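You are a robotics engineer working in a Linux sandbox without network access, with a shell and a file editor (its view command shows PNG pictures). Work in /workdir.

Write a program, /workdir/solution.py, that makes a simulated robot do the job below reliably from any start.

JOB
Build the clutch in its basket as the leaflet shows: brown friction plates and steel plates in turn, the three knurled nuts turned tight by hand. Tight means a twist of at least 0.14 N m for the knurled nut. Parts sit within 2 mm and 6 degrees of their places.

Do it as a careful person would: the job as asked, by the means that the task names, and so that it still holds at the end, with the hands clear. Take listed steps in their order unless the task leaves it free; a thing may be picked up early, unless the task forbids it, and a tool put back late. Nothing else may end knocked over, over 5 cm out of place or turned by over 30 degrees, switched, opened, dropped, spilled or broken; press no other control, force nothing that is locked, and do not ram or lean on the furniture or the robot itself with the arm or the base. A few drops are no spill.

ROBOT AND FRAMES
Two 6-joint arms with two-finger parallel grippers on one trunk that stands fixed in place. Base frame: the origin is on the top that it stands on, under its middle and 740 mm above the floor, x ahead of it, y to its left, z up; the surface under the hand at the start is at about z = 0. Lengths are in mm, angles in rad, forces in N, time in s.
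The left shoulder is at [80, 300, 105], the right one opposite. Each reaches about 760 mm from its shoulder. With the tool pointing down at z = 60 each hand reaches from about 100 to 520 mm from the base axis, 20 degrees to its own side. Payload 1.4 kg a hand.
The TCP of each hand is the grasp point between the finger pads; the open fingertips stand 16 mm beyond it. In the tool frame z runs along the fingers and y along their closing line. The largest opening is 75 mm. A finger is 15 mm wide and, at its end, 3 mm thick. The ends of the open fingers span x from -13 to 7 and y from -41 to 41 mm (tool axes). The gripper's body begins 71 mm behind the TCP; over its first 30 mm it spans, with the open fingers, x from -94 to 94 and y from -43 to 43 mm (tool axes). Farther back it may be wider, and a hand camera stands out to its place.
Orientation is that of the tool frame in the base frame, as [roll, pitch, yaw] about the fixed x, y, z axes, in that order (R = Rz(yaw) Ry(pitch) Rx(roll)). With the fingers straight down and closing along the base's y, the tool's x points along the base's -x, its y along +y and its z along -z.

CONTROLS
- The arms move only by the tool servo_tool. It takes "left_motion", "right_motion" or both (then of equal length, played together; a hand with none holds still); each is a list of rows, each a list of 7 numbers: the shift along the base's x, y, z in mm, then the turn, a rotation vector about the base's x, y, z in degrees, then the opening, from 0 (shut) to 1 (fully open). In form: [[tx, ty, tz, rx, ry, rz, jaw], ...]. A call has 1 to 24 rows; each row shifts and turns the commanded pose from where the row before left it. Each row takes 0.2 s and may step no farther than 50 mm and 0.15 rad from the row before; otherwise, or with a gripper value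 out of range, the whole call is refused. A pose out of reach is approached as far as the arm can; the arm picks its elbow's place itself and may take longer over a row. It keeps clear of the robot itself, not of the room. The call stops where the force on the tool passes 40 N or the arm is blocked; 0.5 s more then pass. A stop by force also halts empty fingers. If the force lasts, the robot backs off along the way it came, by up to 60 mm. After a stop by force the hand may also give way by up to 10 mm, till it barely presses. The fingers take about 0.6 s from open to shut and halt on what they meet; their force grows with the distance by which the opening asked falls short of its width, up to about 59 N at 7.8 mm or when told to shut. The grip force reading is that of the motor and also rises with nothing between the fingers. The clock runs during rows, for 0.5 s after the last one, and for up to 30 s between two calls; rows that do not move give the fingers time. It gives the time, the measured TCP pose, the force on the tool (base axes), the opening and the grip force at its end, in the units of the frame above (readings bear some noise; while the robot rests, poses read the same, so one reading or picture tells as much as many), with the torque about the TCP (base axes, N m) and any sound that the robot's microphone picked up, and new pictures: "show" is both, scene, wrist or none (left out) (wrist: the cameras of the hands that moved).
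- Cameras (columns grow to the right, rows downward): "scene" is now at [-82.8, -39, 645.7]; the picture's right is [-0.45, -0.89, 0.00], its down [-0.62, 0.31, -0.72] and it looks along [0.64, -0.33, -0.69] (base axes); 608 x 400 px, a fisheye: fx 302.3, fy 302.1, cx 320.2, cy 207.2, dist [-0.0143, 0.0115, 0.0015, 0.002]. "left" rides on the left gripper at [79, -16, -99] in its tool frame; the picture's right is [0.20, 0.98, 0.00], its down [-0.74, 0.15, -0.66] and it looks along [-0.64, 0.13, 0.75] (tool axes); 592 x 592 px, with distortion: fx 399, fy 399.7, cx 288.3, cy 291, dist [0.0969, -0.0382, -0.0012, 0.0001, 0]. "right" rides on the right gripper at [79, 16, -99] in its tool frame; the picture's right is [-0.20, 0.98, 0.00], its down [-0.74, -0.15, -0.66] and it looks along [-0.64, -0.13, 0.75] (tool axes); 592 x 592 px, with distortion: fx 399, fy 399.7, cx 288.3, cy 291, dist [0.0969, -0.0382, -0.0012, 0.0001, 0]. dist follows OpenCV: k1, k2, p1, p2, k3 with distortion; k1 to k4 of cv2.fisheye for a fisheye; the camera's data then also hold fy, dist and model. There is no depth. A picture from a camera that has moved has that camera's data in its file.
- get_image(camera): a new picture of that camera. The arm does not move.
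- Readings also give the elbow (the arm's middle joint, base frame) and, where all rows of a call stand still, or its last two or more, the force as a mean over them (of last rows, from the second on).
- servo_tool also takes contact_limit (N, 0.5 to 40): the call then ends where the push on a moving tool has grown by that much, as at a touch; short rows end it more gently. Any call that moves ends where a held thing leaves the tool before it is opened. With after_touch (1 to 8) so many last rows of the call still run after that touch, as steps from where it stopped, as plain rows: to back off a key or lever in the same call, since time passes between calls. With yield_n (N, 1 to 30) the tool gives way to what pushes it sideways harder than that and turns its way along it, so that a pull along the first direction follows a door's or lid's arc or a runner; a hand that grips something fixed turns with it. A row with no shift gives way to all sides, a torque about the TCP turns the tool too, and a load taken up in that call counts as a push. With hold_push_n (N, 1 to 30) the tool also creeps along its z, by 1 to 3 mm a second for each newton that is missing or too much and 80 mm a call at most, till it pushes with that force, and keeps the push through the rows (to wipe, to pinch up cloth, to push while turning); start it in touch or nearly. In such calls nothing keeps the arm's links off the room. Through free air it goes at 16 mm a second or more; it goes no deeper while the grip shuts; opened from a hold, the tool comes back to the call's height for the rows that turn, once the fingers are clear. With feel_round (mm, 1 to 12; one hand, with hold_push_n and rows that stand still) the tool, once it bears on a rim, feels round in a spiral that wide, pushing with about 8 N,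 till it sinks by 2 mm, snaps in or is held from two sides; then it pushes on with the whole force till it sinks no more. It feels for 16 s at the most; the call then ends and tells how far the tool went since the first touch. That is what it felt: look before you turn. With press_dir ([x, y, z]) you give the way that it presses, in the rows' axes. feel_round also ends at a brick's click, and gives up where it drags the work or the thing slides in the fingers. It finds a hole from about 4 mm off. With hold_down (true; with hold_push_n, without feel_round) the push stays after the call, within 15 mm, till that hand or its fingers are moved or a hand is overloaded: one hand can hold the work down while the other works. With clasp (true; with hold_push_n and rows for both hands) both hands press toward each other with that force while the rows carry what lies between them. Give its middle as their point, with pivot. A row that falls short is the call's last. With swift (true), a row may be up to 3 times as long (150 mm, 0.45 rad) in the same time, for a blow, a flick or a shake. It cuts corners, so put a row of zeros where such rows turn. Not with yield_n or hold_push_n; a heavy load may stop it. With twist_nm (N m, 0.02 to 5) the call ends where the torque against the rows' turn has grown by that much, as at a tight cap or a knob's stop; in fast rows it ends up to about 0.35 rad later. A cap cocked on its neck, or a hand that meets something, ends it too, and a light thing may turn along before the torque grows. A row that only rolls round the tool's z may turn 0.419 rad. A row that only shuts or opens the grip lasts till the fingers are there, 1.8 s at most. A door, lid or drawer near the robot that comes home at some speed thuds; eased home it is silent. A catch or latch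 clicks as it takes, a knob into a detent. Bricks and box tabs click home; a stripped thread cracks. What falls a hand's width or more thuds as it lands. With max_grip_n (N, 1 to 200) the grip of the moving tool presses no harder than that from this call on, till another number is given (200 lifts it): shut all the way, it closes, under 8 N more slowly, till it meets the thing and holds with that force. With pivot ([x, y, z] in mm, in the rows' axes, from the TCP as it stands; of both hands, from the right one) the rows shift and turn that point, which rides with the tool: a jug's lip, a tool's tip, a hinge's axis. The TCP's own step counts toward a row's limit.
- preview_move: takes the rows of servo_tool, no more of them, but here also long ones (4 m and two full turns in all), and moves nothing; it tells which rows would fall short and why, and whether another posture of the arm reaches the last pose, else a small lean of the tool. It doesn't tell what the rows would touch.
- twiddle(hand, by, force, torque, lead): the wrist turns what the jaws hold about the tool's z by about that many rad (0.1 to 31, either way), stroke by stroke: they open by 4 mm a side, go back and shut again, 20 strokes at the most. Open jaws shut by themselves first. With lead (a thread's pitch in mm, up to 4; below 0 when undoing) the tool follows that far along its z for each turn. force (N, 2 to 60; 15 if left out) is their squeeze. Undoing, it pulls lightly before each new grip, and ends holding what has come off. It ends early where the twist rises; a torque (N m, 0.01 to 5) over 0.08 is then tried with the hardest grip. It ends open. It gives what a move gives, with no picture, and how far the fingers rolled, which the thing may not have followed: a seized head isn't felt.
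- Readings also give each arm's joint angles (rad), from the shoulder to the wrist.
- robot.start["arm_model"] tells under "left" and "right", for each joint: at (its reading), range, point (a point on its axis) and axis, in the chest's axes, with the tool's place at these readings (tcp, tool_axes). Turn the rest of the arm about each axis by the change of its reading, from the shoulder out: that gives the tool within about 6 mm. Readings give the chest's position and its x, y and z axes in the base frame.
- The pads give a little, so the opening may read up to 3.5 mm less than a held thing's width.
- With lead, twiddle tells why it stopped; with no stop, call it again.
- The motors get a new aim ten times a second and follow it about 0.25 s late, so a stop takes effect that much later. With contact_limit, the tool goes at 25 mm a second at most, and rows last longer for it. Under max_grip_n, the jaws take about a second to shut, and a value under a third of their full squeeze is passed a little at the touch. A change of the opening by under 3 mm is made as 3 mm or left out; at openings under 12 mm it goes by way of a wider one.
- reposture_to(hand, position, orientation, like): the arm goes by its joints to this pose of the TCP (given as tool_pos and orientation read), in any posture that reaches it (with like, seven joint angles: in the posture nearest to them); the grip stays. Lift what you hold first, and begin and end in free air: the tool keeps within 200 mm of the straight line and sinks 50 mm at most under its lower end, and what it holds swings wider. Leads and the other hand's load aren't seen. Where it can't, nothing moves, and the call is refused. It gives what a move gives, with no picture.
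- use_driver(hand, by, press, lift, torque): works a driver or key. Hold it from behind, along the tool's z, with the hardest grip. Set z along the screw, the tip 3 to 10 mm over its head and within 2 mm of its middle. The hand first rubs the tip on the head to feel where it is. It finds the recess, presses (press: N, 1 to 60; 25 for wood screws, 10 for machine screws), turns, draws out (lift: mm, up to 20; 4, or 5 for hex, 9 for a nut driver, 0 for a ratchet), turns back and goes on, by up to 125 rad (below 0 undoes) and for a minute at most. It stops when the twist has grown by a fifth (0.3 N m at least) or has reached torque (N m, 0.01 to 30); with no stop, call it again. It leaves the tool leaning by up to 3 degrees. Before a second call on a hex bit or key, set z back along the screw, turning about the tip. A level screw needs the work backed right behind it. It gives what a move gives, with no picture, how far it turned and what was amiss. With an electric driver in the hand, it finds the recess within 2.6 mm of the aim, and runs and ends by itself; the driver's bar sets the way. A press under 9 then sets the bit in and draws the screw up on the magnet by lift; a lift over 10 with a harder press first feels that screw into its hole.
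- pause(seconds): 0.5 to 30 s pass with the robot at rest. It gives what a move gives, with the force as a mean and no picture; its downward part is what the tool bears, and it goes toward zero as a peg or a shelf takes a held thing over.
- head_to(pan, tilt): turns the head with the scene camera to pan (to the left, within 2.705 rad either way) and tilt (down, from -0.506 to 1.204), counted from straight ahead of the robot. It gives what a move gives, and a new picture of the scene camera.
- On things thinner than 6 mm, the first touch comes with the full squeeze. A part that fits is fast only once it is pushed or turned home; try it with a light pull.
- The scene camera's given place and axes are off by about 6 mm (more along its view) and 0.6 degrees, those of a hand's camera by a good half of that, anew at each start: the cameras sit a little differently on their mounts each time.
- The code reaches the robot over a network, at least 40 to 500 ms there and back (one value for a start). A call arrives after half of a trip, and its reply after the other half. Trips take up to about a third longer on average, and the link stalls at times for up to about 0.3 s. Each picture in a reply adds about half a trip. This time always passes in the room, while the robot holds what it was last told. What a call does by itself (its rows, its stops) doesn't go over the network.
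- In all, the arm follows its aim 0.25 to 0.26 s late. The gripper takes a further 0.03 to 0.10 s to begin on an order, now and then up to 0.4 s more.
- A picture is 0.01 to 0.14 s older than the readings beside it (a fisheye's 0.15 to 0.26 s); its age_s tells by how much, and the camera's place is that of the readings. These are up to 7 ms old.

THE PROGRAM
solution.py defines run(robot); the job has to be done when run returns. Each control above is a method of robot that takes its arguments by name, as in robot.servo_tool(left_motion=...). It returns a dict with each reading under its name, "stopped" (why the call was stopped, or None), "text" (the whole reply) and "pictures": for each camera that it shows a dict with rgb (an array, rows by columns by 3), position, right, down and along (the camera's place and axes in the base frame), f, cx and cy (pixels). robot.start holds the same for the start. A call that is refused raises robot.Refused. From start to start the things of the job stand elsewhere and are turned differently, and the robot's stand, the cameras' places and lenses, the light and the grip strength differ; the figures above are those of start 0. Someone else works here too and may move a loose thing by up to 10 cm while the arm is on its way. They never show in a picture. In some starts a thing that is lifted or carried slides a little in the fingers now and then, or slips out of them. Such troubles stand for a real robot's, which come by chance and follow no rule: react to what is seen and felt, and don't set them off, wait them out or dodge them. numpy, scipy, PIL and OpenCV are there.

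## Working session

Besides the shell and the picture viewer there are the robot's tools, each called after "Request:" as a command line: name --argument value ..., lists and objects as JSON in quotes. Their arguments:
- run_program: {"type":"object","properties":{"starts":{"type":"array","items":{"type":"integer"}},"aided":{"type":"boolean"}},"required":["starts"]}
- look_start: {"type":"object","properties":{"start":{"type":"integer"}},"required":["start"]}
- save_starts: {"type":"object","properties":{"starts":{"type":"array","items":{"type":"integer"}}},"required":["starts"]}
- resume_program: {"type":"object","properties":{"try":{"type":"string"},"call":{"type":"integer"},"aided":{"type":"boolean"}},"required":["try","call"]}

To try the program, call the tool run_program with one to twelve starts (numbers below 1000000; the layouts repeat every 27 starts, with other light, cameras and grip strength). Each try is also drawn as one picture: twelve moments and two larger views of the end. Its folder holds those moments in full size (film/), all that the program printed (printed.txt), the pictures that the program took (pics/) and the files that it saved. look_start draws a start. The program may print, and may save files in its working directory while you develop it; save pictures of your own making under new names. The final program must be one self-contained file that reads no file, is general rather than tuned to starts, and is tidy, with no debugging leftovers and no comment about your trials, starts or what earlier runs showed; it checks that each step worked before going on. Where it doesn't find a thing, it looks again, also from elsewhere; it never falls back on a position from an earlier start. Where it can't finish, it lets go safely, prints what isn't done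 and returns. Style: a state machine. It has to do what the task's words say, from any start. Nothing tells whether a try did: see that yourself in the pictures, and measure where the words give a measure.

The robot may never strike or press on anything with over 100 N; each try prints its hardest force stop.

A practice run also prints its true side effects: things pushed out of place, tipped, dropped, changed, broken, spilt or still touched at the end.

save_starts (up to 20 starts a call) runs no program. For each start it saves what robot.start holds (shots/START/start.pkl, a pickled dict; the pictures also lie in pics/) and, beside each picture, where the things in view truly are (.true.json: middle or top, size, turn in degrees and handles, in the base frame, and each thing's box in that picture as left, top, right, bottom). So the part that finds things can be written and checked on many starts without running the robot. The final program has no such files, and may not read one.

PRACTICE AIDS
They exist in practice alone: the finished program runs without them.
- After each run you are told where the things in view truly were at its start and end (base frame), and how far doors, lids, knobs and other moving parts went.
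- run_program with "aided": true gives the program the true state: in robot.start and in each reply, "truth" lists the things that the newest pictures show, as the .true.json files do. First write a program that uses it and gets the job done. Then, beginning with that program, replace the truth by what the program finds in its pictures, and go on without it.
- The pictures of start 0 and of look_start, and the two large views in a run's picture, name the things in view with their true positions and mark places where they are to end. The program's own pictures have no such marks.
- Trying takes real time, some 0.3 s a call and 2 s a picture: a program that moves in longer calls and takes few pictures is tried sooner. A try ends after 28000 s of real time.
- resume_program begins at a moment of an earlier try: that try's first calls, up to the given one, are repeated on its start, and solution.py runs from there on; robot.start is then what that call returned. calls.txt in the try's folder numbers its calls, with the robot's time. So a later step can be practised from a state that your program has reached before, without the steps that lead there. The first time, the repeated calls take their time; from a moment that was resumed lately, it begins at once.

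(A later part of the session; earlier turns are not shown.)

```bash
cd /workdir && cat src/e_plan.py
```

```text
# ---------------------------------------------------------------- room to move

FINGER = finger_shape(0)
BODY = box((-94, 10), (-45, 45), (-71, -180))
CAMERA = np.array([79.0, 0, -99])
FLIP = pose(rx(pi))
SPANS = np.linspace(0, 1, 10)[:, None]
HOVER = 45.0
SIGHT = 440.0                   # how far a hand's camera makes out the parts


def camera_body(sign):
    axes = np.array([[-0.2 * sign, 0.98, 0], [-0.74, -0.15 * sign, -0.66], [-0.64, -0.13 * sign, 0.75]])
    return np.vstack([box((-20, 20), (-18, 22), (0, -24)) @ axes + CAMERA + [0, 16 * sign, 0],
                      box((8, 12), (-20, 20), (-90, -150))])


HAND_CORNERS = {sign: [BODY, camera_body(sign)] for sign in (1, -1)}
HAND_FACES = {sign: [faces(c) for c in corners] for sign, corners in HAND_CORNERS.items()}


def outside(hulls, P):
    """How far each point lies outside the nearest of some convex hulls."""
    return np.min([(planes[:, :3] @ P.T + planes[:, 3:]).max(0) for planes in hulls], axis=0)


def finger_room(P, narrow, wide):
    """How far each point (tool frame) is from the fingers as they go from one opening to another."""
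    y = np.abs(P[:, 1]) - narrow / 2
    y = np.where(y < 1.4, y, np.maximum(y - (wide - narrow) / 2, 1.4))
    return outside(FINGER.blocks[:3], np.c_[P[:, 0], y, P[:, 2]])


def meets_itself(arm, q):
    """Whether the arm is at the end of a joint's range, or its hand too near its own foot, upper arm or trunk."""
    joints, T = arm.chain(q)
    if np.any(q < LOWEST - 0.01) or np.any(q > HIGHEST + 0.01) or (joints[3] - arm.foot) @ rz(arm.sign * q[0])[:, 0] < 75:
        return True
    if any(apart(q, refused) < 35 for refused in arm.refused):
        return True
    if norm(joints[3, :2]) < 240:
        trunk = np.outer(joints[3, 2] - 150 + 200 * SPANS, UP)
        if norm(joints[3, :2]) < 115 or outside(HAND_FACES[arm.sign], apply(inv(T), trunk)).min() < 80:
            return True
    if norm((T[:3, 3] - arm.foot)[:2]) > 250:
        return False
    foot, upper_arm = (apply(inv(T), P) for P in (arm.foot - SPANS * 105 * UP, joints[0] + SPANS * (joints[1] - joints[0])))
    body, camera = ([planes] for planes in HAND_FACES[arm.sign])
    gaps = (outside(body, np.vstack([foot, upper_arm])).min() - 65, outside(camera, foot).min() - 46,
            outside(camera, upper_arm).min() - 42, finger_room(foot, 60, 60).min() - 76)
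    return min(gaps) < 0


class Space:
    """Points on all that an arm must keep clear of; they lie close together round the place of work."""

    def __init__(self, solids, work=None):
        clouds = []
        for shape, T in solids:
            centre, radius = shape.size()
            step, pad = (15, 7) if radius > 170 else (7, 1.5)
            P = apply(T, shape.skin(step))
            if work is not None and radius <= 170 and norm(apply(T, centre) - work) < radius + 70:
                fine = apply(T, shape.skin(2))
                fine = fine[(norm(fine - work, axis=1) < 70) & (fine[:, 2] > work[2] - 20)]
                clouds.append(np.c_[fine, np.zeros(len(fine))])
                P = P[norm(P - work, axis=1) > 66]
            clouds.append(np.c_[P, np.full(len(P), pad)])
        cloud = np.vstack(clouds)
        self.points, self.pads = cloud[cloud[:, 2] > 0.5, :3], cloud[cloud[:, 2] > 0.5, 3]
        self.tree = cKDTree(self.points)
        self.tall = cKDTree(self.points[self.points[:, 2] > 60])

    def near(self, T, centre, radius):
        found = self.tree.query_ball_point(apply(T, centre), radius)
        return apply(inv(T), self.points[found]), self.pads[found]

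    def room(self, arm, q, narrow, wide):
        return -50.0 if meets_itself(arm, q) else self.clearance(arm, q, narrow, wide)

    def clearance(self, arm, q, narrow, wide, load=None):
        """How near the arm comes to anything at the readings q, with its fingers between two openings."""
        T, joints = arm.tool(q), arm.joints(q)
        links = [a + SPANS * (b - a) for a, b in zip(joints, joints[1:])]
        rooms = [apply(T, np.vstack(HAND_CORNERS[arm.sign]))[:, 2].min() - 1,
                 apply(T, box((-5, 7), (-wide / 2 - 2.8, wide / 2 + 2.8), (16,)))[:, 2].min() + 2.5,
                 self.tall.query(np.vstack(links), distance_upper_bound=120)[0].min() - 50]
        P, pads = self.near(T, [-20, 0, -20], 105)
        if len(P):
            rooms.append((finger_room(P, narrow, wide) - pads).min())
        P, pads = self.near(T, [0, 0, -120], 150)
        if len(P):
            rooms.append((outside(HAND_FACES[arm.sign], P) - pads).min() - 3)
        if load is not None:
            kind, held = load
            P, pads = self.near(T @ held, [0, 0, 0], kind.radius + 50)
            rooms.append((T @ held)[2, 3] - kind.half - kind.radius * sin(radians(tilt(T @ held))))
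            rooms.append(norm((T @ held)[:3, 3] - arm.base()) - kind.radius - 55)
            if len(P):
                reach = kind.radius + (6.5 if kind is FRICTION else 0)
                rooms.append((np.maximum(norm(P[:, :2], axis=1) - reach, np.abs(P[:, 2]) - kind.half) - pads).min())
        return min(rooms)

    def clear(self, arm, q, p):
        """Whether the hand's camera has a free line of sight to p."""
        eye = (arm.tool(q) @ arm.mount)[:3, 3]
        line = eye + np.outer(np.linspace(0, 1 - 70 / norm(p - eye), 25), p - eye)
        return self.tree.query(line)[0].min() > 14

    def route(self, arm, goal, load=None):
        """Joint readings that lead from where the arm is to the goal, clear of everything."""
        def room(q):
            return self.clearance(arm, q, *sorted((arm.width, arm.width if load else arm.jaw)), load)

        def free(a, b):
            """Near its ends a route may be as cramped as they are."""
            for q in arm.between(a, b, 20):
                need = min([margin] + [spare - 1.5 + 0.12 * apart(q, end) for end, spare in ends])
                if room(q) < need or (meets_itself(arm, q) and min(apart(q, start), apart(q, goal)) > 50):
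                    return False
            return True

        start = arm.q
        ends = [(start, room(start)), (goal, room(goal))]
        ways = [[]] + [[raised(arm, start, h), raised(arm, goal, h)] for h in (30, 60, 100, 150)]
        ways += [[raised(arm, start, h), folded(start[0]), folded(goal[0]), raised(arm, goal, k)]
                 for h, k in product((60, 0), repeat=2)]
        for margin in (22, 9):
            for way in ways:
                if all(free(a, b) for a, b in zip([start] + way, way + [goal])):
                    return way + [goal]
            way = explore(start, goal, free)
            if way:
                return way
        raise NoWay('the %s arm finds no free way' % arm.hand)


def apart(a, b):
    """About how many millimetres lie between two postures."""
    return norm((a - b) * [400, 400, 300, 200, 200, 80], axis=-1)


def explore(start, goal, free):
    """Grows trees of free moves from both ends till they meet; gives the postures after the start, or None."""
    rng, trees = np.random.default_rng(1), ([[start]], [[goal]])
    for k in range(700):
        turn = rng.uniform(min(start[0], goal[0]) - 0.5, max(start[0], goal[0]) + 0.5)
        aim = folded(turn) + rng.normal(size=6) * [0, 0.45, 0.45, 0.25, 0.15, 0.9] + rng.uniform() * np.array([0, 0.7, -0.4, -0.3, 0, 0])
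        tree, other = trees[k % 2], trees[1 - k % 2]
        way = min(tree, key=lambda w: apart(w[-1], aim))
        q = way[-1] + (aim - way[-1]) * min(1, rng.uniform(40, 200) / apart(aim, way[-1]))
        if not free(way[-1], q):
            continue
        tree.append(way + [q])
        back = min(other, key=lambda w: apart(w[-1], q))
        if free(q, back[-1]):
            way, short = (tree[-1] + back[::-1])[::-1 if k % 2 else 1], []
            while len(way) > 1:
                way = way[next((n for n in range(len(way) - 1, 1, -1) if free(way[0], way[n])), 1):]
                short.append(way[0])
            return short
    return None


def folded(turn):
    """Joint readings with the hand drawn in, high over the table."""
    return np.array([turn, -0.55, 1.85, 1.42, pi / 2, 0.0])


def raised(arm, q, height):
    """Joint readings with the fingertips that much higher. Near full stretch the elbow keeps its bend, and the tool leans."""
    tool = arm.tool(q)
    straight = arm.solve(lifted(tool, height)) if q[2] > 0.85 else None
    if straight is not None:
        return straight
    tip = apply(tool, 14 * UP) - arm.base()
    lean = height / max(norm(tip[:2]) - 20, 150)
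    return q + [0, -lean, 0, min(-lean * (tip[2] + height / 2) / 250, HIGHEST[3] - q[3]), 0, 0]


def viewpoints(arm, p, distance, rolls=(0, 45, -45, 90, -90)):
    """Joint readings at which the hand's camera sees p from that far, in front of the fingers; the best first."""
    sight = arm.mount[:3, :3] @ unit([0, -0.33, 1])
    found = []
    for pitch, roll in product(range(-36, 61, 12), rolls):
        R = arm.facing(p, pitch, roll)[:3, :3]
        q = arm.solve(pose(R, p - R @ (arm.mount[:3, 3] + distance * sight)), 0.08)
        if q is not None:
            found.append((abs(pitch + 10) + abs(roll) / 5, q))
    return [q for _, q in sorted(found, key=lambda f: f[0])]


def covered(arm, q, P):
    """Which points the hand's camera would see well at the readings q."""
    X = apply(inv(arm.tool(q) @ arm.mount), P)
    u, v = (X[:, :2] / np.maximum(X[:, 2:], 1)).T
    beside_fingers = (np.abs(u) < 0.6) & (v > -0.6) & (v < -0.12)
    return (norm(X, axis=1) < SIGHT - 60) & (beside_fingers | ((np.abs(u) < 0.24) & (np.abs(v) < 0.25)))


def outlooks(arm, space, cells, variant):
    """Joint readings that have stretches of the given cells in view; each variant views them in another way."""
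    distance, rolls = ((290, (0, 45, -45, 90, -90)), (240, (50, -50, 0, -100)), (260, (-60, 100, 20)))[variant % 3]
    cells = cells[norm((cells - arm.base())[:, :2], axis=1) < 760]
    found = []
    for p in cells[np.unique(cells[:, :2] // 70, axis=0, return_index=True)[1]]:
        for roll in rolls:
            free = (q for q in viewpoints(arm, p, distance, [roll]) if space.room(arm, q, OPEN, OPEN) > 25)
            q = next(free, None)
            if q is not None and space.clear(arm, q, p):
                found.append(q)
                break
    return found


# ---------------------------------------------------------------- grips

@dataclass(eq=False)
class Grip:
    held: np.ndarray            # the part's pose in the tool frame
    width: float                # the opening on the part
    loose: float                # the opening that just frees it
    cost: float = 0.0
    sink: float = 0.5           # how much deeper the tool is sent; for a shallow bite, onto what bears the part

    @property
    def slant(self):
        """Degrees between the tool and the part's axis."""
        return 180 - tilt(self.held)

    @property
    def squeeze(self):
        return OPEN if self.loose < self.width else 0.0


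def grips(kind):
    """The ways to hold a kind of part: round its waist, or a ring from inside or by its wall."""
    if kind.waist:
        turns = range(0, kind.fold, 10) if kind.fold else [0]
        spots = [(a, 0, 2 * kind.waist[0], 2 * kind.waist[0] + 9, 0) for a in turns]
    elif kind is FRICTION:
        spots = [(a, 0, 69, 61, 0) for a in range(0, 60, 10)] + [(0, y, 19, 28, 2) for y in (-48, 48)]
    else:
        spots = [(0, y, 16, 25, 0) for y in (-43, 43)]
    widest = 50 if kind in PLATES else 90 if kind.either_way else 175
    slants = [s for a in [0, 8, 15, 22, 30, 36, 41, 45, 49, 53, 60, 75, 90, 105, 120, 135, 150, 165] if a <= widest
              for s in {a, -a}]
    found = []
    for slant, (rank, bite), (turn, y, width, loose, cost) in product(slants, enumerate(kind.bites), spots):
        if kind is FRICTION:
            if not y and abs(slant) > (0 if rank else 15):
                continue
            cost += rank * (0.5 if y else 7.5)
        R = ry(-radians(slant)) @ DOWN
        pad = np.array([0.5 + np.clip(4.2 * sin(radians(slant)), -3, 3), 0, 12.3])
        below = -((np.array([[-5, 0, 16], [7, 0, 16]]) - pad) @ R.T)[:, 2].min()
        height = kind.half - bite + below
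        if abs(slant) > 55:
            height, pad = kind.waist[1] + 2 * rank, pad - [0, 0, 1]
        tool = pose(rz(radians(turn))) @ pose(R, np.array([0, y, height]) - R @ pad)
        if kind in PLATES:
            cost += 25 * max(0.45 - unit(apply(tool, CAMERA))[2], 0)
        found.append(Grip(inv(tool), width, loose, cost + 1.5 * rank, 2.0 if bite < 3.7 else 0.5))
    return found


GRIPS = {kind: grips(kind) for kind in PLATES + SMALL}


def likenesses(kind, T, toward):
    """The poses in which a part looks as it does at T. A round one's begin with the x axis level, or toward a bearing."""
    found = []
    for S in [T, T @ FLIP] if kind.either_way else [T]:
        if kind.either_way and S[2, 2] < -0.5:
            continue
        if not kind.fold:
            level = np.cross(UP, S[:3, 2]) if 8 < tilt(S) < 172 else np.cross(UP, toward)
            local = S[:3, :3].T @ level
            S = S @ pose(rz(np.arctan2(local[1], local[0]) - pi / 2))
        found += [S @ pose(rz(radians(a))) for a in range(0, 360, kind.fold or 15)]
    return found


@dataclass
class Goal:
    """Where a part is to be let go."""
    T: np.ndarray
    entry: float = 0.0          # how much higher it first meets something
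    hover: float = HOVER        # how much higher it is clear of everything
    fall: float = 0.0           # how much higher it may be let go
    cost: float = 0.0
    seat: bool = False          # its place in the clutch, not a spot on the table


@dataclass
class Plan:
    cost: float
    arm: Arm
    grip: Grip
    take: np.ndarray            # the part's pose as it is taken
    goal: Goal
    put: np.ndarray             # the part's pose as it is let go


def posture_cost(arm, q):
    near_limit = np.maximum(0.2 - np.minimum(q - LOWEST, HIGHEST - q), 0)
    return 0.5 * q[5] ** 2 + 2 * (q[4] - pi / 2) ** 2 + 40 * (near_limit ** 2).sum() + 50 * max(0.9 - q[2], 0) ** 2


def cramped(room):
    return np.inf if room < 0.3 else 0.6 * max(4 - room, 0) ** 2


def screwing(arm, nut, held, step=0.1):
    """Joint readings, step rad apart, that screw a held nut down from its pose as far as the arm can turn it."""
    path, back = [], inv(held)
    for a in np.arange(0, 4.3, step):
        q = arm.solve(nut @ pose(rz(-a), (0, 0, -PITCH * a / (2 * pi))) @ back, 0.05)
        if q is None or (path and abs(q[5] - path[-1][5]) > 1):
            break
        path.append(q)
    return path


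def widest_stroke(arm, nut):
    """The grip on a nut and the turn to begin with that let the arm turn it farthest at a time."""
    options = product([g for g in GRIPS[NUT] if g.slant < 16 and not g.cost], [pose(rz(a)) for a in np.arange(0, 2 * pi, 0.15)])
    grip, turn = max(options, key=lambda o: len(screwing(arm, nut @ o[1], o[0].held, 0.15)) - o[0].slant / 4)
    return lifted(grip.held, 1.5), turn


def best_put(arm, kind, grip, goal, space):
    """The cost and the pose of the best way to let a gripped part go at a goal."""
    options = []
    for T in likenesses(kind, goal.T, goal.T[:3, 3] - arm.base()):
        tool = T @ inv(grip.held)
        q = arm.solve(tool) if tool[2, 2] < -0.45 else None
        if q is not None and (not goal.seat or arm.solve(lifted(tool, goal.hover), 0.02) is not None):
            short = max(12 - len(screwing(arm, T, grip.held, 0.25)), 0) if goal.seat and kind is NUT else 0
            options.append((posture_cost(arm, q) + 0.3 * short ** 2, T))
    best = np.inf, None
    for cost, T in sorted(options, key=lambda o: o[0])[:10]:
        for fall in np.arange(0, goal.fall + 0.1, 1.5):
            q = arm.solve(lifted(T @ inv(grip.held), fall))
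            if cost + 0.5 * fall >= best[0] or q is None:
                break
            room = space.room(arm, q, *sorted((grip.width, grip.loose))) + (1.5 if goal.fall else 0)
            if cost + 0.5 * fall + cramped(room) < best[0]:
                best = cost + 0.5 * fall + cramped(room), lifted(T, fall)
    return best


def make_plan(arm, part, goals, solids, bound=np.inf):
    """The cheapest way for an arm to bring a part to one of the goals, if one is cheaper than bound."""
    kind, here = part.kind, Space(solids, part.p)
    poses = likenesses(kind, part.T, part.p - arm.base())
    own = kind.shape.skin(2)
    options = []
    for grip in GRIPS[kind]:
        least = grip.cost + min(goal.cost + slant_cost(kind, grip, goal) for goal in goals)
        for T in poses if least < bound else []:
            tool = T @ inv(grip.held)
            q = arm.solve(tool, 0.02) if tool[2, 2] < -0.5 and abs(tool[2, 1]) < 0.5 else None
            if q is not None and all(norm(gap(tool, bad) / [4, 4, 2, .2, .2, .2]) > 1 for bad in part.barred):
                cost = posture_cost(arm, q) + 5 * (1 + tool[2, 2]) + 12 * tool[2, 1] ** 2
                options.append((least + cost, grip.cost + cost, grip, T, q))
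    best, puts, spaces = None, {}, {}
    for least, cost, grip, T, q in sorted(options, key=lambda o: o[0]):
        if least >= bound:
            break
        if puts.get(grip, (0,))[0] + cost >= bound:
            continue
        if kind in PLATES and finger_room(apply(grip.held, own), grip.loose, grip.loose).min() < 1.5:
            puts[grip] = np.inf, None, None
            continue
        openings = sorted((grip.width, grip.loose))
        cost += cramped(here.room(arm, q, *openings))
        if cost >= bound or min(here.room(arm, raised(arm, q, h), *openings) for h in (12, 28, HOVER)) < 0.3:
            continue
        if grip not in puts:
            puts[grip] = np.inf, None, None
            for k, goal in enumerate(goals):
                extra = goal.cost + slant_cost(kind, grip, goal)
                if extra < min(puts[grip][0], bound):
                    if k not in spaces:
                        spaces[k] = Space(solids, goal.T[:3, 3])
                    put_cost, put = best_put(arm, kind, grip, goal, spaces[k])
                    if put_cost + extra < puts[grip][0]:
                        puts[grip] = put_cost + extra, goal, put
        if cost + puts[grip][0] < bound:
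            bound = cost + puts[grip][0]
            best = Plan(bound, arm, grip, T, *puts[grip][1:])
    return best


def slant_cost(kind, grip, goal):
    """Parts go into the clutch best with the tool along their axis; a nut has to be turned that way."""
    if not goal.seat:
        return grip.slant / 40 if tilt(goal.T) < 45 else 0
    if grip.slant > (16 if kind is NUT else 42):
        return np.inf
    return grip.slant / (1 if kind is NUT else 10 if kind in (FRICTION, STEEL) else 4)


def renew(plan, part, solids):
    """Fits a plan to where its part has been seen since; tells whether the plan still holds."""
    arm, grip = plan.arm, plan.grip
    take = min(likenesses(part.kind, part.T, part.p - arm.base()), key=lambda T: norm(gap(plan.take, T)[3:]))
    if not part.kind.fold:
        take = pose(swing(plan.take[:3, 2], take[:3, 2]) @ plan.take[:3, :3], part.p)
    q, d = arm.solve(take @ inv(grip.held), 0.0), gap(plan.take, take)
    if q is None or norm(d[:3]) > 14 or norm(d[3:]) > radians(12):
        return False
    plan.take, space = take, Space(solids, part.p)
    return min(space.room(arm, raised(arm, q, h), *sorted((grip.width, grip.loose))) for h in (0, 12, 28)) > 0


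def raking(arm, part, solids):
    """Tool poses that set the shut fingertips down behind a part's top and draw it toward the arm, or None."""
    space, skin = Space(solids, part.p), apply(part.T, part.kind.shape.skin(2))
    inward, riding = (arm.base() - part.p) * [1, 1, 0], skin + UP * (16 if part.kind in PLATES else 3.5)
    options = []
    for angle in radians(np.arange(-60, 61, 15)):
        way = rz(angle) @ unit(inward)
        gaps = np.array([space.tree.query(riding + s * way)[0].min() for s in range(0, 140, 5)])
        free = 5 * np.argmax(np.r_[gaps < min(2.5, gaps[0] - 0.5), True]) - 12
        lengths = {min(length, free) for length in (130, 80, 45, 20) if free > 10}
        for share, pitch, roll, beyond, length in product((1, 0.5, 0), (44, 50, 56, 62), (90, -90), (10, 6, 2, -3), lengths):
            gain = min(length * cos(angle), max(norm(inward) - 590, 30))
            cost = 50 * abs(angle) * (1.3 - share) + 5 * (10 - beyond) + abs(pitch - 52) + length / 20 - 0.7 * gain
            options.append((cost, share * angle, pitch, roll, beyond, length * way))
    for _, turn, pitch, roll, beyond, way in sorted(options, key=lambda o: o[0]):
        R, out, slope = rz(turn) @ arm.facing(part.p, pitch, roll)[:3, :3], rz(turn) @ -unit(inward), np.tan(radians(80 - pitch))
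        ahead, beside = (skin - part.p) @ out, (skin - part.p) @ np.cross(UP, out)
        edge = skin[np.argmax(np.where((ahead < 20) & (np.abs(beside) < 4), skin[:, 2] + slope * ahead, -99))]
        tip = edge + beyond * out - np.clip(slope * beyond, 0, edge[2]) * UP
        touch = pose(R, tip - R @ [-2, -2.8 * np.sign(R[2, 1]), 16])
        path = [arm.solve(pose(None, share * way) @ touch, 0.0) for share in np.linspace(0, 1, 7)]
        if all(q is not None and space.room(arm, q, 0, 0) > 2 for q in path):
            return touch, pose(None, way) @ touch
    return None
```

```bash
cd /workdir && cat src/g_world.py
```

```text
# ---------------------------------------------------------------- what is known of the bench

CELLS = plan_grid(BENCH[0] + 10, BENCH[1], 20, 4).reshape(-1, 3)
PALM = Shape().block(BODY)
FOUND = 0.42                    # the score at which a part's model counts as fitting


def in_clutch(part):
    return norm(part.p[:2]) < 62 and part.p[2] > 25


def lies_on(a, b):
    """Whether part a would be moved if part b were lifted."""
    if a is b or norm((a.p - b.p)[:2]) > a.kind.radius + b.kind.radius + 25:
        return False
    A, B = (apply(part.T, part.kind.shape.skin(2)) for part in (a, b))
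    over, under = (P[cKDTree(Q[:, :2]).query(P[:, :2], distance_upper_bound=2.5)[0] < 9] for P, Q in ((A, B), (B, A)))
    if not len(over):
        return False
    if a.kind in SMALL and b.kind in PLATES and tilt(a.T) > 12:
        return over[:, 2].max() > under[:, 2].min()
    if b.kind in SMALL and a.kind in PLATES and tilt(b.T) > 12:
        return under[:, 2].max() <= over[:, 2].min()
    return over[:, 2].mean() > under[:, 2].mean()


def refit(view, part, cov):
    """Fits a part near its known pose; a fit from farther off counts only if it is clearly better."""
    best, kind = Fit(part.T), part.kind
    trials = [(part.T, sigmas, 0.015) for sigmas in ((1.5, 1, 0.7), (3, 2, 1.5, 1, 0.7), (6, 4, 2.5, 1.5, 1, 0.7))]
    if kind in SMALL and not kind.either_way:
        trials.append((part.T @ FLIP, (6, 4, 2.5, 1.5, 1, 0.7), 0.04))
    for T, sigmas, margin in trials:
        fit = rating(view, kind, view.fit(kind.shape, T, cov, sigmas=sigmas, but=part), part)
        if fit.score > best.score + margin:
            best = fit
    if kind.fold and best.score:
        turns = [best.T @ pose(rz(radians(a))) for a in np.linspace(0, kind.fold, 12, endpoint=False)]
        T = max(turns, key=lambda T: agreement(view, kind.shape, T, part))
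        fit = best if T is turns[0] else rating(view, kind, view.fit(kind.shape, T, cov, but=part), part)
        if fit.score > best.score + 0.015:
            best = fit
    return best


def sits(part, seat, proud=0.0):
    """Whether a part is seen in its seat; a small one's height and lean show less exactly than a plate's."""
    height, lean = (2.5, 7) if part.kind in SMALL else (1.7, 4.5)
    off, upright = part.p - seat[:3, 3], min(tilt(part.T), 180 - tilt(part.T) if part.kind.either_way else 180)
    return norm(off[:2]) < 2 and -height < off[2] < height + proud and upright < lean


def grounded(view, kind, T, floor):
    """Slides a small part's pose along the line of sight till it rests on what lies under it."""
    skin, ray = apply(T, kind.shape.skin(2)), unit(T[:3, 3] - view.eye)
    low = skin[skin[:, 2].argmin()]
    under = floor[(norm(floor[:, :2] - low[:2], axis=1) < 3) & (floor[:, 2] < low[2] + 4), 2]
    air = min(low[2], low[2] - max(under, default=0.0), key=abs)
    return pose(None, -ray * air / ray[2]) @ T if kind in SMALL and abs(air) < 4 and tilt(T) % 174 > 6 else T


class World:
    """The arms, the fixture and the parts, as the pictures have shown them."""

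    def __init__(self, robot):
        self.robot = robot
        self.right, self.left = self.arms = Arm(robot, 'right'), Arm(robot, 'left')
        self.fixture, self.furniture, self.parts = Fixture(), [], []
        self.ghosts = []                        # parts that have turned out to be none
        self.load = self.held = None            # the part in the hand, and its pose in the tool frame
        self.seen = np.zeros(len(CELLS), bool)

    def loose(self, kind=None):
        return [p for p in self.parts if not p.built and p is not self.load and kind in (None, p.kind)]

    def solids(self, arm, but=None):
        """All that an arm has to keep clear of."""
        columns = [(ARM_COLUMN, pose(None, other.base() * [1, 1, 0])) for other in self.arms if other is not arm]
        parts = [(p.kind.shape, p.T) for p in self.parts if p is not but and p is not self.load]
        return self.fixture.members + self.furniture + columns + parts

    def floor(self, but=None):
        """Points on all that lies or stands on the table."""
        solids = self.solids(None, but)
        return np.vstack([apply(T, shape.skin(4 if shape.size()[1] < 170 else 15)) for shape, T in solids])

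    def likely(self, rounds):
        """The cells worth searching: first those round the fixture, later all."""
        x, y = np.abs(CELLS[:, :2] - (50, 0)).T
        near = ((x < 260) & (y < 520)) | (rounds > 1)
        taken = np.abs(CELLS[:, :2]).max(1) < 66
        for shape, T in self.furniture + [(ARM_COLUMN, pose(None, arm.base() * [1, 1, 0])) for arm in self.arms]:
            if shape is not ARM_PLATE:
                taken |= shape.hides(apply(inv(T), 1e4 * UP), apply(inv(T), CELLS), 5)
        return near & ~taken

    def spots(self, arm, part, R, cost=0.0):
        """Bare places within easy reach of the right arm, where an arm could put a part down.

        R is the part's turn there, with x pointing away from the right arm's base.
        """
        kind, floor = part.kind, self.floor(part)
        places = [(*cell[:2], resting(kind, R, 0)) for cell in CELLS[self.seen & on_bench(CELLS, 80)]]
        spare = cKDTree(floor[:, :2]).query(np.reshape(places, (-1, 3))[:, :2])[0] - kind.radius - 6 * (kind is FRICTION)
        for at in STANDS if kind in PLATES else []:
            gaps = [norm(p.p[:2] - at) - p.kind.radius for p in self.parts if p is not part]
            places, spare = places + [(*at, 12 + kind.half)], np.r_[spare, min(gaps + [999]) - kind.radius]
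        places = np.reshape(places, (-1, 3))
        own, right = (norm((places - a.base())[:, :2], axis=1) for a in (arm, self.right))
        costs = ((right - 320) / 70) ** 2 + (np.maximum(own - 400, 0) / 60) ** 2 + norm(places - part.p, axis=1) / 150
        costs += np.maximum(45 - spare, 0) / 8 + np.where(spare < (8 if kind in PLATES else 18), np.inf, 0)
        goals = []
        while len(goals) < 3 and len(costs) and costs.min() < np.inf:
            best = costs.argmin()
            x, y, _ = places[best] - self.right.base()
            goals.append(Goal(pose(rz(np.arctan2(y, x)) @ R, places[best]), fall=9, cost=cost + costs[best]))
            costs[norm(places - places[best], axis=1) < 70] = np.inf
        return goals

    # -- the scene camera

    def find_bench(self):
        """Finds the fixture and the leaflet, turning the head where the first picture doesn't show them."""
        picture = self.robot.start['pictures']['scene']
        for pan in (-0.4, 0.1, -0.8, None):
            view = View(picture)
            fit = find_fixture(view)
            if fit.score > 0.36 and fit.count > 500:
                break
            if pan is None:
                raise Trouble('the basket is not to be seen')
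            picture = self.robot.head_to(pan=pan, tilt=0.9)['pictures']['scene']
        view.T = inv(fit.T) @ view.T
        stand = inv(pose(swing(fit.T[:3, 2], UP) @ fit.T[:3, :3], fit.T[:3, 3] * [1, 1, 0]))
        self.furniture = [(WALL, pose()), (BINS, pose()), (POLE, stand), (LEAFLET, find_leaflet(view).T)]
        for arm in self.arms:
            arm.stand = stand
            self.furniture.append((ARM_PLATE, stand @ pose(None, arm.foot * [1, 1, 0])))

    # -- the hands' cameras

    def find_mount(self, arm, picture):
        """Finds where the camera sits on the hand from where its picture shows the fingers."""
        view = View(picture)
        guesses = [pose(None, depth * view.T[:3, 2]) @ arm.reading for depth in range(-12, 13, 4)]
        fit = view.search(finger_shape(arm.width), guesses, spread(7, 7, 0.35, 0.35), 40)
        arm.mount = inv(fit.T if fit.score > 0.4 else arm.reading) @ view.T
        return fit.score > 0.6

    def stage(self, view, arm):
        """Gives a hand's picture its camera's true pose and the solids that stand in it."""
        tool = arm.tool()
        if self.load:
            self.load.T = tool @ self.held
        view.T = tool @ arm.mount
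        view.solids = [(arm, finger_shape(arm.width), tool), (arm, PALM, tool)]
        view.solids += [(self.fixture, shape, T) for shape, T in self.fixture.members]
        view.solids += [(part, part.kind.shape, part.T) for part in self.parts]
        view.solids += [(self, shape, T) for shape, T in self.furniture]
        view.solids += [(self, ARM_FOOT if a is arm else ARM_COLUMN, pose(None, a.base() * [1, 1, 0])) for a in self.arms]

    def fixture_in(self, view, arm, cov):
        """Fits the fixture to a hand's picture, searching as widely as the arm's errors call for."""
        own = self.fixture
        if not arm.calibrated:
            draws = np.random.default_rng(0).multivariate_normal(np.zeros(6), cov, 16)
            slid = sorted((view.slide(own, nudge(pose(), d), 90, own) for d in draws), key=lambda f: -f.score)
            fits = [view.fit(own, f.T, cov, pose(), (6, 4, 4, 2.5, 1.5, 1, 0.7), own) for f in slid[:4]]
            return max(fits, key=lambda f: f.score)
        middle = view.ground(view.centre * [1, 0.7], 20)
        A = np.c_[np.eye(3), np.cross(np.eye(3), middle).T]
        doubt = np.sqrt(np.trace(A @ cov @ A.T)) * view.scale(middle)
        fit = view.fit(own, pose(), cov, but=own)
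        if fit.count and fit.score < 0.45:
            wider = view.fit(own, view.slide(own, pose(), int(3 * doubt) + 3, own).T, cov, pose(), but=own)
            fit = max(fit, wider, key=lambda f: f.score)
        return fit

    def follow_basket(self, view):
        """Notes how the basket has turned on its base, with all that is built into it."""
        own = self.fixture
        fit = view.fit(BASKET, own.basket, spread(0.5, 0.3, 0.2, 2), but=own)
        if fit.score > 0.4 and fit.count > 250:
            turn = pose(rz(gap(own.basket, fit.T)[5]))
            own.basket = turn @ own.basket
            for part in self.parts:
                part.T = turn @ part.T if part.built else part.T

    def look(self, arm):
        """Takes a picture with a hand's camera, and corrects the arm's errors by the fixture in it."""
        view = View(arm.play([], 0, show='wrist')['pictures'][arm.hand])
        for again in (True, False):
            self.stage(view, arm)
            J, cov, before = arm.sensitivity(), arm.cov, arm.tool()
            fit = self.fixture_in(view, arm, J @ cov @ J.T)
            if fit.score < 0.36 or fit.count < (100 if arm.calibrated else 500):
                return view
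            arm.learn(J, fit)
            arm.calibrated = True
            if not again or norm(gap(before, arm.tool())[:3]) < 4:
                break
            arm.cov = cov
        self.stage(view, arm)
        if view.scale(HUB_TOP * UP) > 1.5:
            self.follow_basket(view)
            self.stage(view, arm)
        return view

    def revisit(self, view, part):
        """Fits a known part anew, and forgets it if it is plainly not there."""
        kind, scale = part.kind, view.scale(part.p)
        shown = view.shows(apply(part.T, kind.shape.skin(4)), part).mean()
        if shown < 0.4 or scale < view.focal[0] / SIGHT:
            return
        level = tilt(part.T) % 176 < 4
        cov = spread(3, 0.1, 0.5, 3) if level and kind in SMALL else spread(3, 0.7, 2, 3) if level else spread(3, 2, 4, 4)
        fit = refit(view, part, cov)
        if fit.score < FOUND + 0.1:
            wider = rating(view, kind, view.search(kind.shape, [part.T], cov, int(7 * scale), part, True), part)
            fit = max(fit, wider, key=lambda f: f.score)
        if level and kind in SMALL and fit.count and not in_clutch(part):
            fit = self.relevel(view, part, fit, cov)
        closer = scale * shown > 1.25 * part.sure
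        if fit.score > FOUND + (0.08 if closer and shown > 0.7 else 0):
            if scale * shown > 0.75 * part.sure:
                part.T = fit.T if level else grounded(view, kind, fit.T, self.floor(part))
                part.sure, part.score = scale * shown, fit.score
            part.view = view.given
        elif shown > 0.7 and (scale * shown > 0.6 * part.sure or fit.score < 0.15):
            self.parts.remove(part)
        view.solids = [s for s in view.solids if s[0] is not part] + [(part, kind.shape, part.T)] * (part in self.parts)

    def relevel(self, view, part, fit, cov):
        """Tries a small part's fit on each height that it could stand on along the line of sight."""
        kind, pixel = part.kind, view.project(fit.T[:3, 3])
        heights = [z + kind.half for z in self.levels(view, kind, pixel, self.floor(part))]
        others = [pose(fit.T[:3, :3], view.ground(pixel, z)) for z in heights if abs(z - fit.T[2, 3]) > 1.5]
        fits = [rating(view, kind, view.fit(kind.shape, T, cov, but=part), part) for T in others]
        bonus = 0.04 if len(others) < len(heights) else -0.04
        return max([fit] + fits, key=lambda f: f.score + bonus * (f is fit))

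    def levels(self, view, kind, pixel, floor):
        """The heights that a small part could stand on where a pixel shows it."""
        for x, y, z in POCKETS.get(kind, ()):
            if norm(np.cross((x, y, z + kind.half) - view.eye, view.rays(pixel))) < 5:
                return [z]
        found, floor = [], floor[norm(np.cross(floor - view.eye, view.rays(pixel)), axis=1) < 25]
        for level in np.arange(0.0, 100, 2):
            below = floor[np.abs(floor[:, :2] - view.ground(pixel, level + kind.half)[:2]).max(1) < 5, 2]
            top = below.max() if len(below) else 0.0
            if (abs(top - level) <= 1 or level == 0) and all(abs(min(top, level + 1) - z) > 1.5 for z in found):
                found.append(top if level else 0.0)
        return sorted(found)[:4]

    def discover(self, view):
        """Adds the parts that a picture shows and that are not known yet."""
        def add(kind, fit):
            if fit.score < FOUND + 0.07 * (kind in (BEARING, PIN, RETAINER) and tilt(fit.T) % 170 > 10):
                return
            fit.T = grounded(view, kind, fit.T, floor)
            p, skin = fit.T[:3, 3], apply(fit.T, kind.shape.skin(4))
            shown = view.shows(skin).mean()
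            rivals = self.parts + [ghost for ghost in self.ghosts if ghost.kind is kind]
            twin = any((part.kind in SMALL) == (kind in SMALL) and norm(part.p - p) < 11 for part in rivals)
            if shown > 0.35 and not twin and skin[:, 2].min() > -4 and (kind in SMALL or skin[:, 2].min() < 20):
                self.parts.append(Part(kind, fit.T, view.scale(p) * shown, view.given, fit.score))
                view.solids.append((self.parts[-1], kind.shape, fit.T))

        def wanted(kind):
            return sum(p.built for p in self.parts if p.kind is kind) < kind.count

        floor = self.floor()
        for p in ring_places(view, 14) if any(map(wanted, PLATES)) else []:
            known = any(part.kind in PLATES and norm((part.p - p)[:2]) < 25 for part in self.parts)
            if not known and norm(p[:2]) > 60 and view.shows(hoop(pose(None, p), 45)).mean() > 0.33:
                add(*plate_at(view, p))
        floor = self.floor()
        for colour, kinds in (('red', [SPRING]), ('yellow', [NUT]), ('metal', [BEARING, PIN, RETAINER])):
            kinds = list(filter(wanted, kinds))
            for pixel, mask in blobs(view, colour) if kinds else []:
                add(*small_part_at(view, kinds, pixel, mask, {kind: self.levels(view, kind, pixel, floor) for kind in kinds}))

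    def weed(self):
        """Drops the poorer of two parts in one place, and those that fit poorly where a kind seems to have too many."""
        for a, b in combinations(sorted(self.loose(), key=lambda p: -p.score * p.sure), 2):
            if norm(a.p - b.p) < 6 and (a.kind in SMALL) == (b.kind in SMALL) and a in self.parts and b in self.parts:
                self.parts.remove(b)
        for kind in PLATES + SMALL:
            loose = sorted(self.loose(kind), key=lambda p: -p.score)
            accounted = sum(p.kind is kind for p in self.parts) - len(loose)
            for part in loose[max(kind.count - accounted, 0):]:
                if part.score < FOUND + 0.12:
                    self.parts.remove(part)

    def perceive(self, arm):
        """Looks, and brings what is known of the loose parts up to date."""
        view = self.look(arm)
        for part in sorted(self.loose(), key=lambda p: -p.p[2]):
            self.revisit(view, part)
        self.discover(view)
        self.weed()
        near = norm(CELLS - view.eye, axis=1) < SIGHT - 50
        near[near] = view.framed(view.project(CELLS[near]), 25)
        view.solids = [s for s in view.solids if s[1] not in (STAND, RACK, FRICTION.shape, STEEL.shape)]
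        self.seen[near] |= view.shows(CELLS[near])
        return view

    def forget(self, part, radius):
        """Gives a part up, and with it what was known of the bench round it."""
        self.parts = [p for p in self.parts if p is not part]
        self.seen[norm((CELLS - part.p)[:, :2], axis=1) < radius] = False

    def weigh(self, view, arm):
        """Finds how the part lies in the fingers; tells whether it is there."""
        part, tool = self.load, arm.tool()
        frame = np.kron(np.eye(2), tool[:3, :3])
        sizes = [2, 1.2, 2, 3, 5, 3] if part.kind in PLATES else [2, 0.5, 2, 2, 6, 2]
        cov = frame @ np.diag(np.r_[sizes[:3], radians(sizes[3:])] ** 2) @ frame.T
        fit = refit(view, part, cov)
        if fit.score < 0.55:
            pad = pose(None, (0, 0, 12))
            guesses = [tool @ pad @ pose(ry(radians(a))) @ inv(pad) @ self.held for a in (0, -8, 8, -17, 17, -28, 28, -42, 42)]
            wider = rating(view, part.kind, view.search(part.kind.shape, guesses, cov, 28, but=part), part)
            fit = wider if wider.score > fit.score + 0.04 else fit
        if fit.score < 0.33:
            return False
        slid = max(norm(np.cross(fit.T[:3, 3] - part.p, unit(part.p - view.eye))) - 1.2, 0)
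        part.T = view.ranged(fit.T, part.p, np.diag(0.5 + slid ** 2 * np.array([0.3, 0.3, 3]))) if part.kind in SMALL else fit.T
        self.held = inv(tool) @ part.T
        return True

    def seated(self, view, part, seat):
        """Finds how a part lies that has been let go over its seat."""
        part.T, cov = seat, spread(1.5, 2, 2, 3)
        fit = refit(view, part, cov)
        for height in (-3, 3, 7, 12, 18) if fit.score < 0.55 else ():
            other = rating(view, part.kind, view.fit(part.kind.shape, lifted(seat, height), cov, but=part), part)
            fit = other if other.score > fit.score + 0.04 else fit
        part.T = view.ranged(fit.T, seat[:3, 3], spread(0.5, 1.5, 0, 0)) if part.kind in SMALL else fit.T
        part.sure, part.view, part.score = view.scale(part.p), view.given, fit.score
```

```bash
cd /workdir && cat src/f_find.py
```

```text
# ---------------------------------------------------------------- finding things

RING = Shape(3).circle(51, 0)
AXES = [rz(radians(a)) @ ry(radians(t)) for t, step in ((25, 60), (48, 36), (70, 30), (90, 24), (115, 36))
        for a in range(0, 360, step)]


def on_bench(P, margin=0):
    return np.all((P[..., :2] > BENCH[0] + margin) & (P[..., :2] < BENCH[1] - margin), axis=-1)


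def plan_grid(low, high, step, z):
    X, Y = np.meshgrid(np.arange(low[0], high[0], step), np.arange(low[1], high[1], step))
    return np.dstack([X, Y, 0 * X + z])


def tints(view, table_points=None):
    """Redness, blueness and brightness of each pixel as logarithms, counted from those of the table."""
    if 'tints' not in view.cache:
        g = np.log(cv2.GaussianBlur(view.rgb.astype(np.float32), (0, 0), 0.7 if view.fisheye else 1.2) + 6)
        tint = np.dstack([g[..., 0] - g[..., 1], g[..., 2] - g[..., 1], g[..., 1]])
        if table_points is None:
            table_points = view.ground(pixel_grid(view, 10), 0)
            table_points = table_points[on_bench(table_points)]
            table_points = table_points[view.shows(table_points)]
        values = sample(tint, view.project(table_points)) if len(table_points) else tint[::8, ::8].reshape(-1, 3)
        values = values[(values[:, 2] > 3.9) & (np.abs(values[:, :2]).max(1) < 0.45)]
        table = [-0.1, -0.05, 4.8]
        if len(values) > 30:
            greenness = -values[:, 0] - values[:, 1]
            greenest = values[(greenness > np.percentile(greenness, 50)) & (values[:, 0] < np.percentile(values[:, 0], 60))]
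            table = np.median(greenest if len(greenest) else values, 0)
        view.cache['tints'] = tint - np.float32(table)
    return view.cache['tints']


def coloured(tint, colour):
    red, blue, bright = np.moveaxis(tint, -1, 0)
    if colour == 'red':
        return (red > 0.45) & (red + 2 * blue > 0.35)
    if colour == 'yellow':
        return (blue < -0.38) & (red < -0.8 * blue - 0.12) & (red > 0.02)
    if colour == 'brown':
        return (red > 0.33) & (red > -0.9 * blue) & (red + 2 * blue < 0.35)
    if colour == 'cream':
        return (red > 0.07) & (red < 0.33) & (blue < -0.03) & (blue > -0.45) & (bright > 0.15)
    if colour == 'blue':
        return (blue > 0.25) & (red < -0.2)
    if colour == 'table':
        return (np.abs(red + blue) < 0.06) & (np.abs(red) < 0.11) & (np.abs(bright) < 0.7)
    metal = (red + blue > 0.07) & (blue > -0.04) & (red > 0.02) & (red < 0.3) & (blue < 0.35)
    return metal | (bright < -1.25) if colour == 'metal' else metal & (bright < 0.25)


def find_fixture(view):
    """The fixture's pose in the base frame, from a picture of the scene camera."""
    step, half = 6, 70
    grid = plan_grid((-400, -950), (1050, 950), step, 10)
    uv = view.project(grid)
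    ahead = plan_grid((80, -400), (500, 400), 10, 0).reshape(-1, 3)
    tint = sample(tints(view, ahead[view.framed(view.project(ahead))]), uv)
    picture = np.float32(np.dstack([coloured(tint, 'cream'), coloured(tint, 'blue')]) & view.framed(uv)[..., None])
    guesses = []
    for yaw in radians(np.arange(0, 360, 5)):
        P = plan_grid([-half * step] * 2, [half * step + 1] * 2, step, 0) @ rz(yaw)
        x, y = P[..., 0], np.abs(P[..., 1])
        rack = np.maximum(np.abs(x - 135) - 22, np.abs(y - 240) - 150)
        stand = np.min([norm(P[..., :2] - at, axis=-1) for at in STANDS], axis=0)
        cream = 1.0 * ((rack < 0) | (stand < 24)) - 0.8 * (((rack > 5) & (rack < 30)) | ((stand > 30) & (stand < 42)))
        square = np.maximum(np.abs(x), y)
        blue = 3.0 * (square < 70) - 1.5 * ((square > 80) & (square < 110))
        _, score, _, (i, j) = cv2.minMaxLoc(cv2.matchTemplate(picture, np.float32(np.dstack([cream, blue])), cv2.TM_CCORR))
        guesses.append((score, pose(rz(yaw), grid[j + half, i + half] * [1, 1, 0])))
    fits = [view.fit(Fixture(), T, spread(15, 6, 0.7, 4), sigmas=(5, 4, 3, 2, 1.5, 1, 0.7))
            for _, T in sorted(guesses, key=lambda g: -g[0])[:2]]
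    return max(fits, key=lambda f: f.score)


def find_leaflet(view):
    guesses = [pose(None, (222, y, 0)) for y in range(-120, 141, 12)]
    fits = [view.fit(LEAFLET, T, spread(15, 1, 0.5, 3), sigmas=(4, 2, 1)) for T in guesses]

    def contrast(fit):
        """Paper inside the outline, something darker outside."""
        heights = np.linspace(0.1, 0.9, 9)
        sides = [np.c_[134 * heights, 0 * heights + y, 265 * heights] for y in (-204, 204, -219, 219)]
        bright = [sample(tints(view), view.project(apply(fit.T, P)))[:, 2] for P in sides]
        return np.clip(np.r_[bright[0] - bright[2], bright[1] - bright[3]], -0.3, 0.3).mean()

    return max(fits, key=lambda f: f.score + 2 * contrast(f))


def agreement(view, shape, T, but=None):
    """How well the picture's edges run along the shape's."""
    P, D = view.edges(shape, T, but)
    if len(P) < 8:
        return 0.0
    uv, n = view.trace(apply(T, P), D @ T[:3, :3].T)
    return (sample(view.grain(), uv) * np.c_[n[:, 0] ** 2 - n[:, 1] ** 2, 2 * n[:, 0] * n[:, 1]]).sum(1).mean()


def share(view, colour, P, but=None):
    """The share of the points P, as far as they show, that have a colour."""
    P = P[view.shows(P, but)] if len(P) else P
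    return coloured(sample(tints(view), view.project(P)), colour).mean() if len(P) else 0.0


def hoop(T, radius):
    a = np.linspace(0, 2 * pi, 61)[1:]
    return apply(T, np.c_[radius * cos(a), radius * sin(a), 0 * a])


def pixel_grid(view, step):
    return plan_grid((step / 2, step / 2), view.rgb.shape[1::-1], step, 0)[..., :2].reshape(-1, 2)


def ring_places(view, z):
    """Where circles of a plate's size show at about the height z."""
    step = 2.0
    corners = view.ground(pixel_grid(view, 24), z)
    corners = corners[on_bench(corners) & (norm(corners - view.eye, axis=1) < SIGHT)]
    if len(corners) < 4:
        return []
    grid = plan_grid(corners.min(0) - 50, corners.max(0) + 50, step, z)
    uv = view.project(grid)
    flat = sample(cv2.GaussianBlur(view.soft, (0, 0), 1.2), uv)
    gx, gy = cv2.Sobel(flat, -1, 1, 0) / 8, cv2.Sobel(flat, -1, 0, 1) / 8
    xx, yy, xy = (gx * gx).sum(2), (gy * gy).sum(2), (gx * gy).sum(2)
    m = np.sqrt(xx + yy) + 1e-6
    weight = np.float32(view.framed(uv)) / ((m + 6) * m)
    X, Y = np.meshgrid(*[np.arange(-58, 59, step)] * 2)
    r = np.hypot(X, Y) + 1e-6
    band = np.exp(-0.5 * ((r - 51) / 1.6) ** 2)
    kernels = np.float32([X * X - Y * Y, 2 * X * Y] / r ** 2 * band / band.sum())
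    match = sum(cv2.filter2D(image * weight, -1, kernel, borderType=cv2.BORDER_CONSTANT)
                for image, kernel in zip((xx - yy, 2 * xy), kernels))
    brown = np.float32(coloured(sample(tints(view), uv), 'brown') & view.framed(uv))
    lining = np.float32(np.abs(r - 44.7) < 5.5)
    match += 0.5 * cv2.filter2D(brown, -1, (lining - 0.5 * (r < 58) * (1 - lining)) / lining.sum(), borderType=cv2.BORDER_CONSTANT)
    peaks = (match == cv2.dilate(match, np.ones((13, 13)))) & (match > 0.1)
    return list(grid[peaks][np.argsort(-match[peaks])][:10])


def fringe(view, kind, T, but):
    """Points just outside a part's outline, but for those that others of its kind stand behind."""
    skin = apply(T, kind.shape.skin(2))
    hull = view.project(skin)
    hull = hull[ConvexHull(hull).vertices]
    along = np.r_[0, np.cumsum(norm(np.roll(hull, -1, 0) - hull, axis=1))]
    uv = np.c_[[np.interp(np.linspace(0, along[-1], 60), along, np.r_[c, c[0]]) for c in hull.T]].T
    uv += unit(uv - uv.mean(0)) * (2.5 + view.scale(T[:3, 3]))
    rays = view.rays(uv)
    for owner, shape, other in view.solids:
        if shape is kind.shape and owner is not but and len(rays):
            rays = rays[~view.behind(shape, other, view.eye + 1000 * rays)]
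    return view.eye + rays * norm(T[:3, 3] - view.eye)


def rating(view, kind, fit, but=None):
    """The fit with its score cut down where the picture lacks the part's colour."""
    if fit.count < (80 if kind in PLATES else 30):
        return Fit(fit.T)
    if kind in PLATES:
        if but is None and abs(unit(view.eye - fit.T[:3, 3]) @ fit.T[:3, 2]) < 0.25:
            return Fit(fit.T)
        face = hoop(lifted(fit.T, -4 if kind is PRESSURE else kind.half), 45)
        brown = share(view, 'brown', face, but)
        colour = brown / 0.4 if kind is FRICTION else 1.3 - 2 * brown - 1.5 * share(view, 'table', face, but)
    else:
        skin = apply(fit.T, kind.shape.skin(2) * [0.85, 0.85, 0.9])
        colour = share(view, kind.colour, skin, but) / 0.5
        if kind.colour in ('red', 'yellow'):
            colour = min(colour / 1.5, 1) - 0.7 * share(view, kind.colour, fringe(view, kind, fit.T, but), but)
    return Fit(fit.T, fit.score * np.clip(colour, 0, 1), fit.count, fit.info)


def plate_at(view, p, but=None):
    """The plate whose rim shows near the point p: its kind and its fit."""
    leans = [np.eye(3)] + [rot(rz(a) @ [0.2, 0, 0]) for a in np.arange(4) * pi / 2]
    rims = []
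    for R in leans:
        rims.append(view.fit(RING, pose(R, p), spread(6, 8, 8, 1), sigmas=(5, 3, 2, 1), but=but))
        if rims[0].score > 0.6 or rims[0].count < 25:
            break
    rim = max(rims, key=lambda f: f.score)
    if rim.score < 0.3 or rim.count < 25:
        return None, Fit(rim.T)
    if share(view, 'brown', hoop(rim.T, 45), but) > 0.25:
        kinds = [FRICTION]
    else:
        kinds = [PRESSURE, STEEL] if share(view, 'metal', hoop(rim.T, 30), but) > 0.6 else [STEEL, PRESSURE]
    found = []
    for kind in kinds:
        middle = pose(None, (0, 0, 4 if kind is PRESSURE else -kind.half))
        levels = [rim.T, pose(None, rim.T[:3, 3])] + ([rim.T @ pose(None, (0, 0, 6))] if kind is PRESSURE else [])
        turns = np.arange(0, kind.fold, 6 if kind is PRESSURE else 4)
        poses = sorted((T @ middle @ pose(rz(radians(a))) for T in levels for a in turns),
                       key=lambda T: -agreement(view, kind.shape, T, but))
        found += [(kind, rating(view, kind, view.fit(kind.shape, T, spread(5, 8, 6, 5), but=but), but)) for T in poses[:2]]
        if found[-1][1].score > 0.55:
            break
    return max(found, key=lambda f: f[1].score)


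def blobs(view, colour):
    """Patches of a colour, of about a small part's size, that no known thing accounts for: middle pixel and mask."""
    mask = coloured(tints(view), colour)
    v, u = np.nonzero(mask[::2, ::2])
    if not len(u):
        return []
    ground = view.ground(2 * np.c_[u, v], 2)
    free = on_bench(ground, 25) & (norm(ground - view.eye, axis=1) < SIGHT)
    plain = colour in ('grey', 'metal')
    dark = tints(view)[2 * v, 2 * u, 2] < -0.7
    for owner, shape, T in view.solids:
        # A small part may lie on the fixture or on a plate; there only a clear colour tells it from them.
        bears = isinstance(owner, Fixture) or (isinstance(owner, Part) and owner.kind in PLATES)
        if not bears or (plain and shape not in (STAND, RACK)):
            test = free & ~dark if shape in (FRICTION.shape, STEEL.shape) else free
            free[np.flatnonzero(test)[view.behind(shape, T, ground[test], 2.0)]] = False
    keep = np.zeros(mask[::2, ::2].shape, np.uint8)
    keep[v[free], u[free]] = 1
    mask = np.uint8(mask) & np.kron(keep, np.ones((2, 2), np.uint8))[:mask.shape[0], :mask.shape[1]]
    mask = cv2.morphologyEx(cv2.morphologyEx(mask, cv2.MORPH_CLOSE, np.ones((3, 3))), cv2.MORPH_OPEN, np.ones((5, 5)))
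    count, labels, stats, middles = cv2.connectedComponentsWithStats(mask)
    found = []
    for k in range(1, count):
        area = stats[k, cv2.CC_STAT_AREA] / view.scale(view.ground(middles[k], 10)) ** 2
        if (110 if plain else 70) < area < 1500 and view.framed(middles[k], 12):
            found.append((middles[k], labels == k))
    return found


def silhouette(view, kind, T):
    image = np.zeros(view.rgb.shape[:2], np.uint8)
    outline = cv2.convexHull(np.float32(view.project(apply(T, kind.shape.skin(2)))))
    return cv2.fillConvexPoly(image, np.int32(16 * outline), 1, shift=4) > 0


def resting(kind, R, level):
    """The height of the middle of a part that lies on a level with the turn R."""
    return level - (kind.shape.skin(2) @ R[2]).min()


def seal_contrast(view, T):
    """How much darker than its races the bearing's seal shows."""
    face = T @ pose(None, (0, 0, 5 * np.sign(apply(inv(T), view.eye)[2])))
    outer, seal, inner = (np.median(sample(tints(view), view.project(hoop(face, r)))[:, 2]) for r in (11.8, 9, 6.1))
    return min(outer, inner) - seal


def small_part_at(view, kinds, pixel, mask, levels):
    """The small part that a patch shows: its kind and its fit. levels lists for each kind what it could stand on."""
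    def guess(kind, R, level):
        return pose(R, view.ground(pixel, resting(kind, R, level)))

    def rated(kind, fit):
        fit = rating(view, kind, fit)
        fit.score *= min(1.0, 0.35 + (silhouette(view, kind, fit.T) & mask).sum() / mask.sum() / 1.3)
        if kind is BEARING:
            fit.score *= np.clip(seal_contrast(view, fit.T) / 0.35, 0, 1)
        return kind, fit

    reach = int(9 * view.scale(view.ground(pixel, 10))) + 2
    found = [rated(kind, view.search(kind.shape, [guess(kind, R, level)], spread(5, 0.15, 0.7, 1), reach, level=True))
             for kind in kinds for level in levels[kind] for R in ([np.eye(3)] if kind.either_way else [np.eye(3), rx(pi)])]
    best = max(found, key=lambda f: f[1].score)
    if best[1].score < 0.56:
        for kind in kinds:
            turns = [R for R in AXES if R[2, 2] > -0.1 or not kind.either_way]
            slid = [view.slide(kind.shape, guess(kind, R, levels[kind][0]), reach, level=True) for R in turns]
            for fit in sorted(slid, key=lambda f: -f.score)[:5]:
                kind, fit = rated(kind, view.fit(kind.shape, fit.T, spread(5, 2, 15, 15), sigmas=(4, 3, 2.5, 1.5, 1, 0.7)))
                if fit.score - 0.03 > best[1].score:
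                    best = kind, fit
    return best
```

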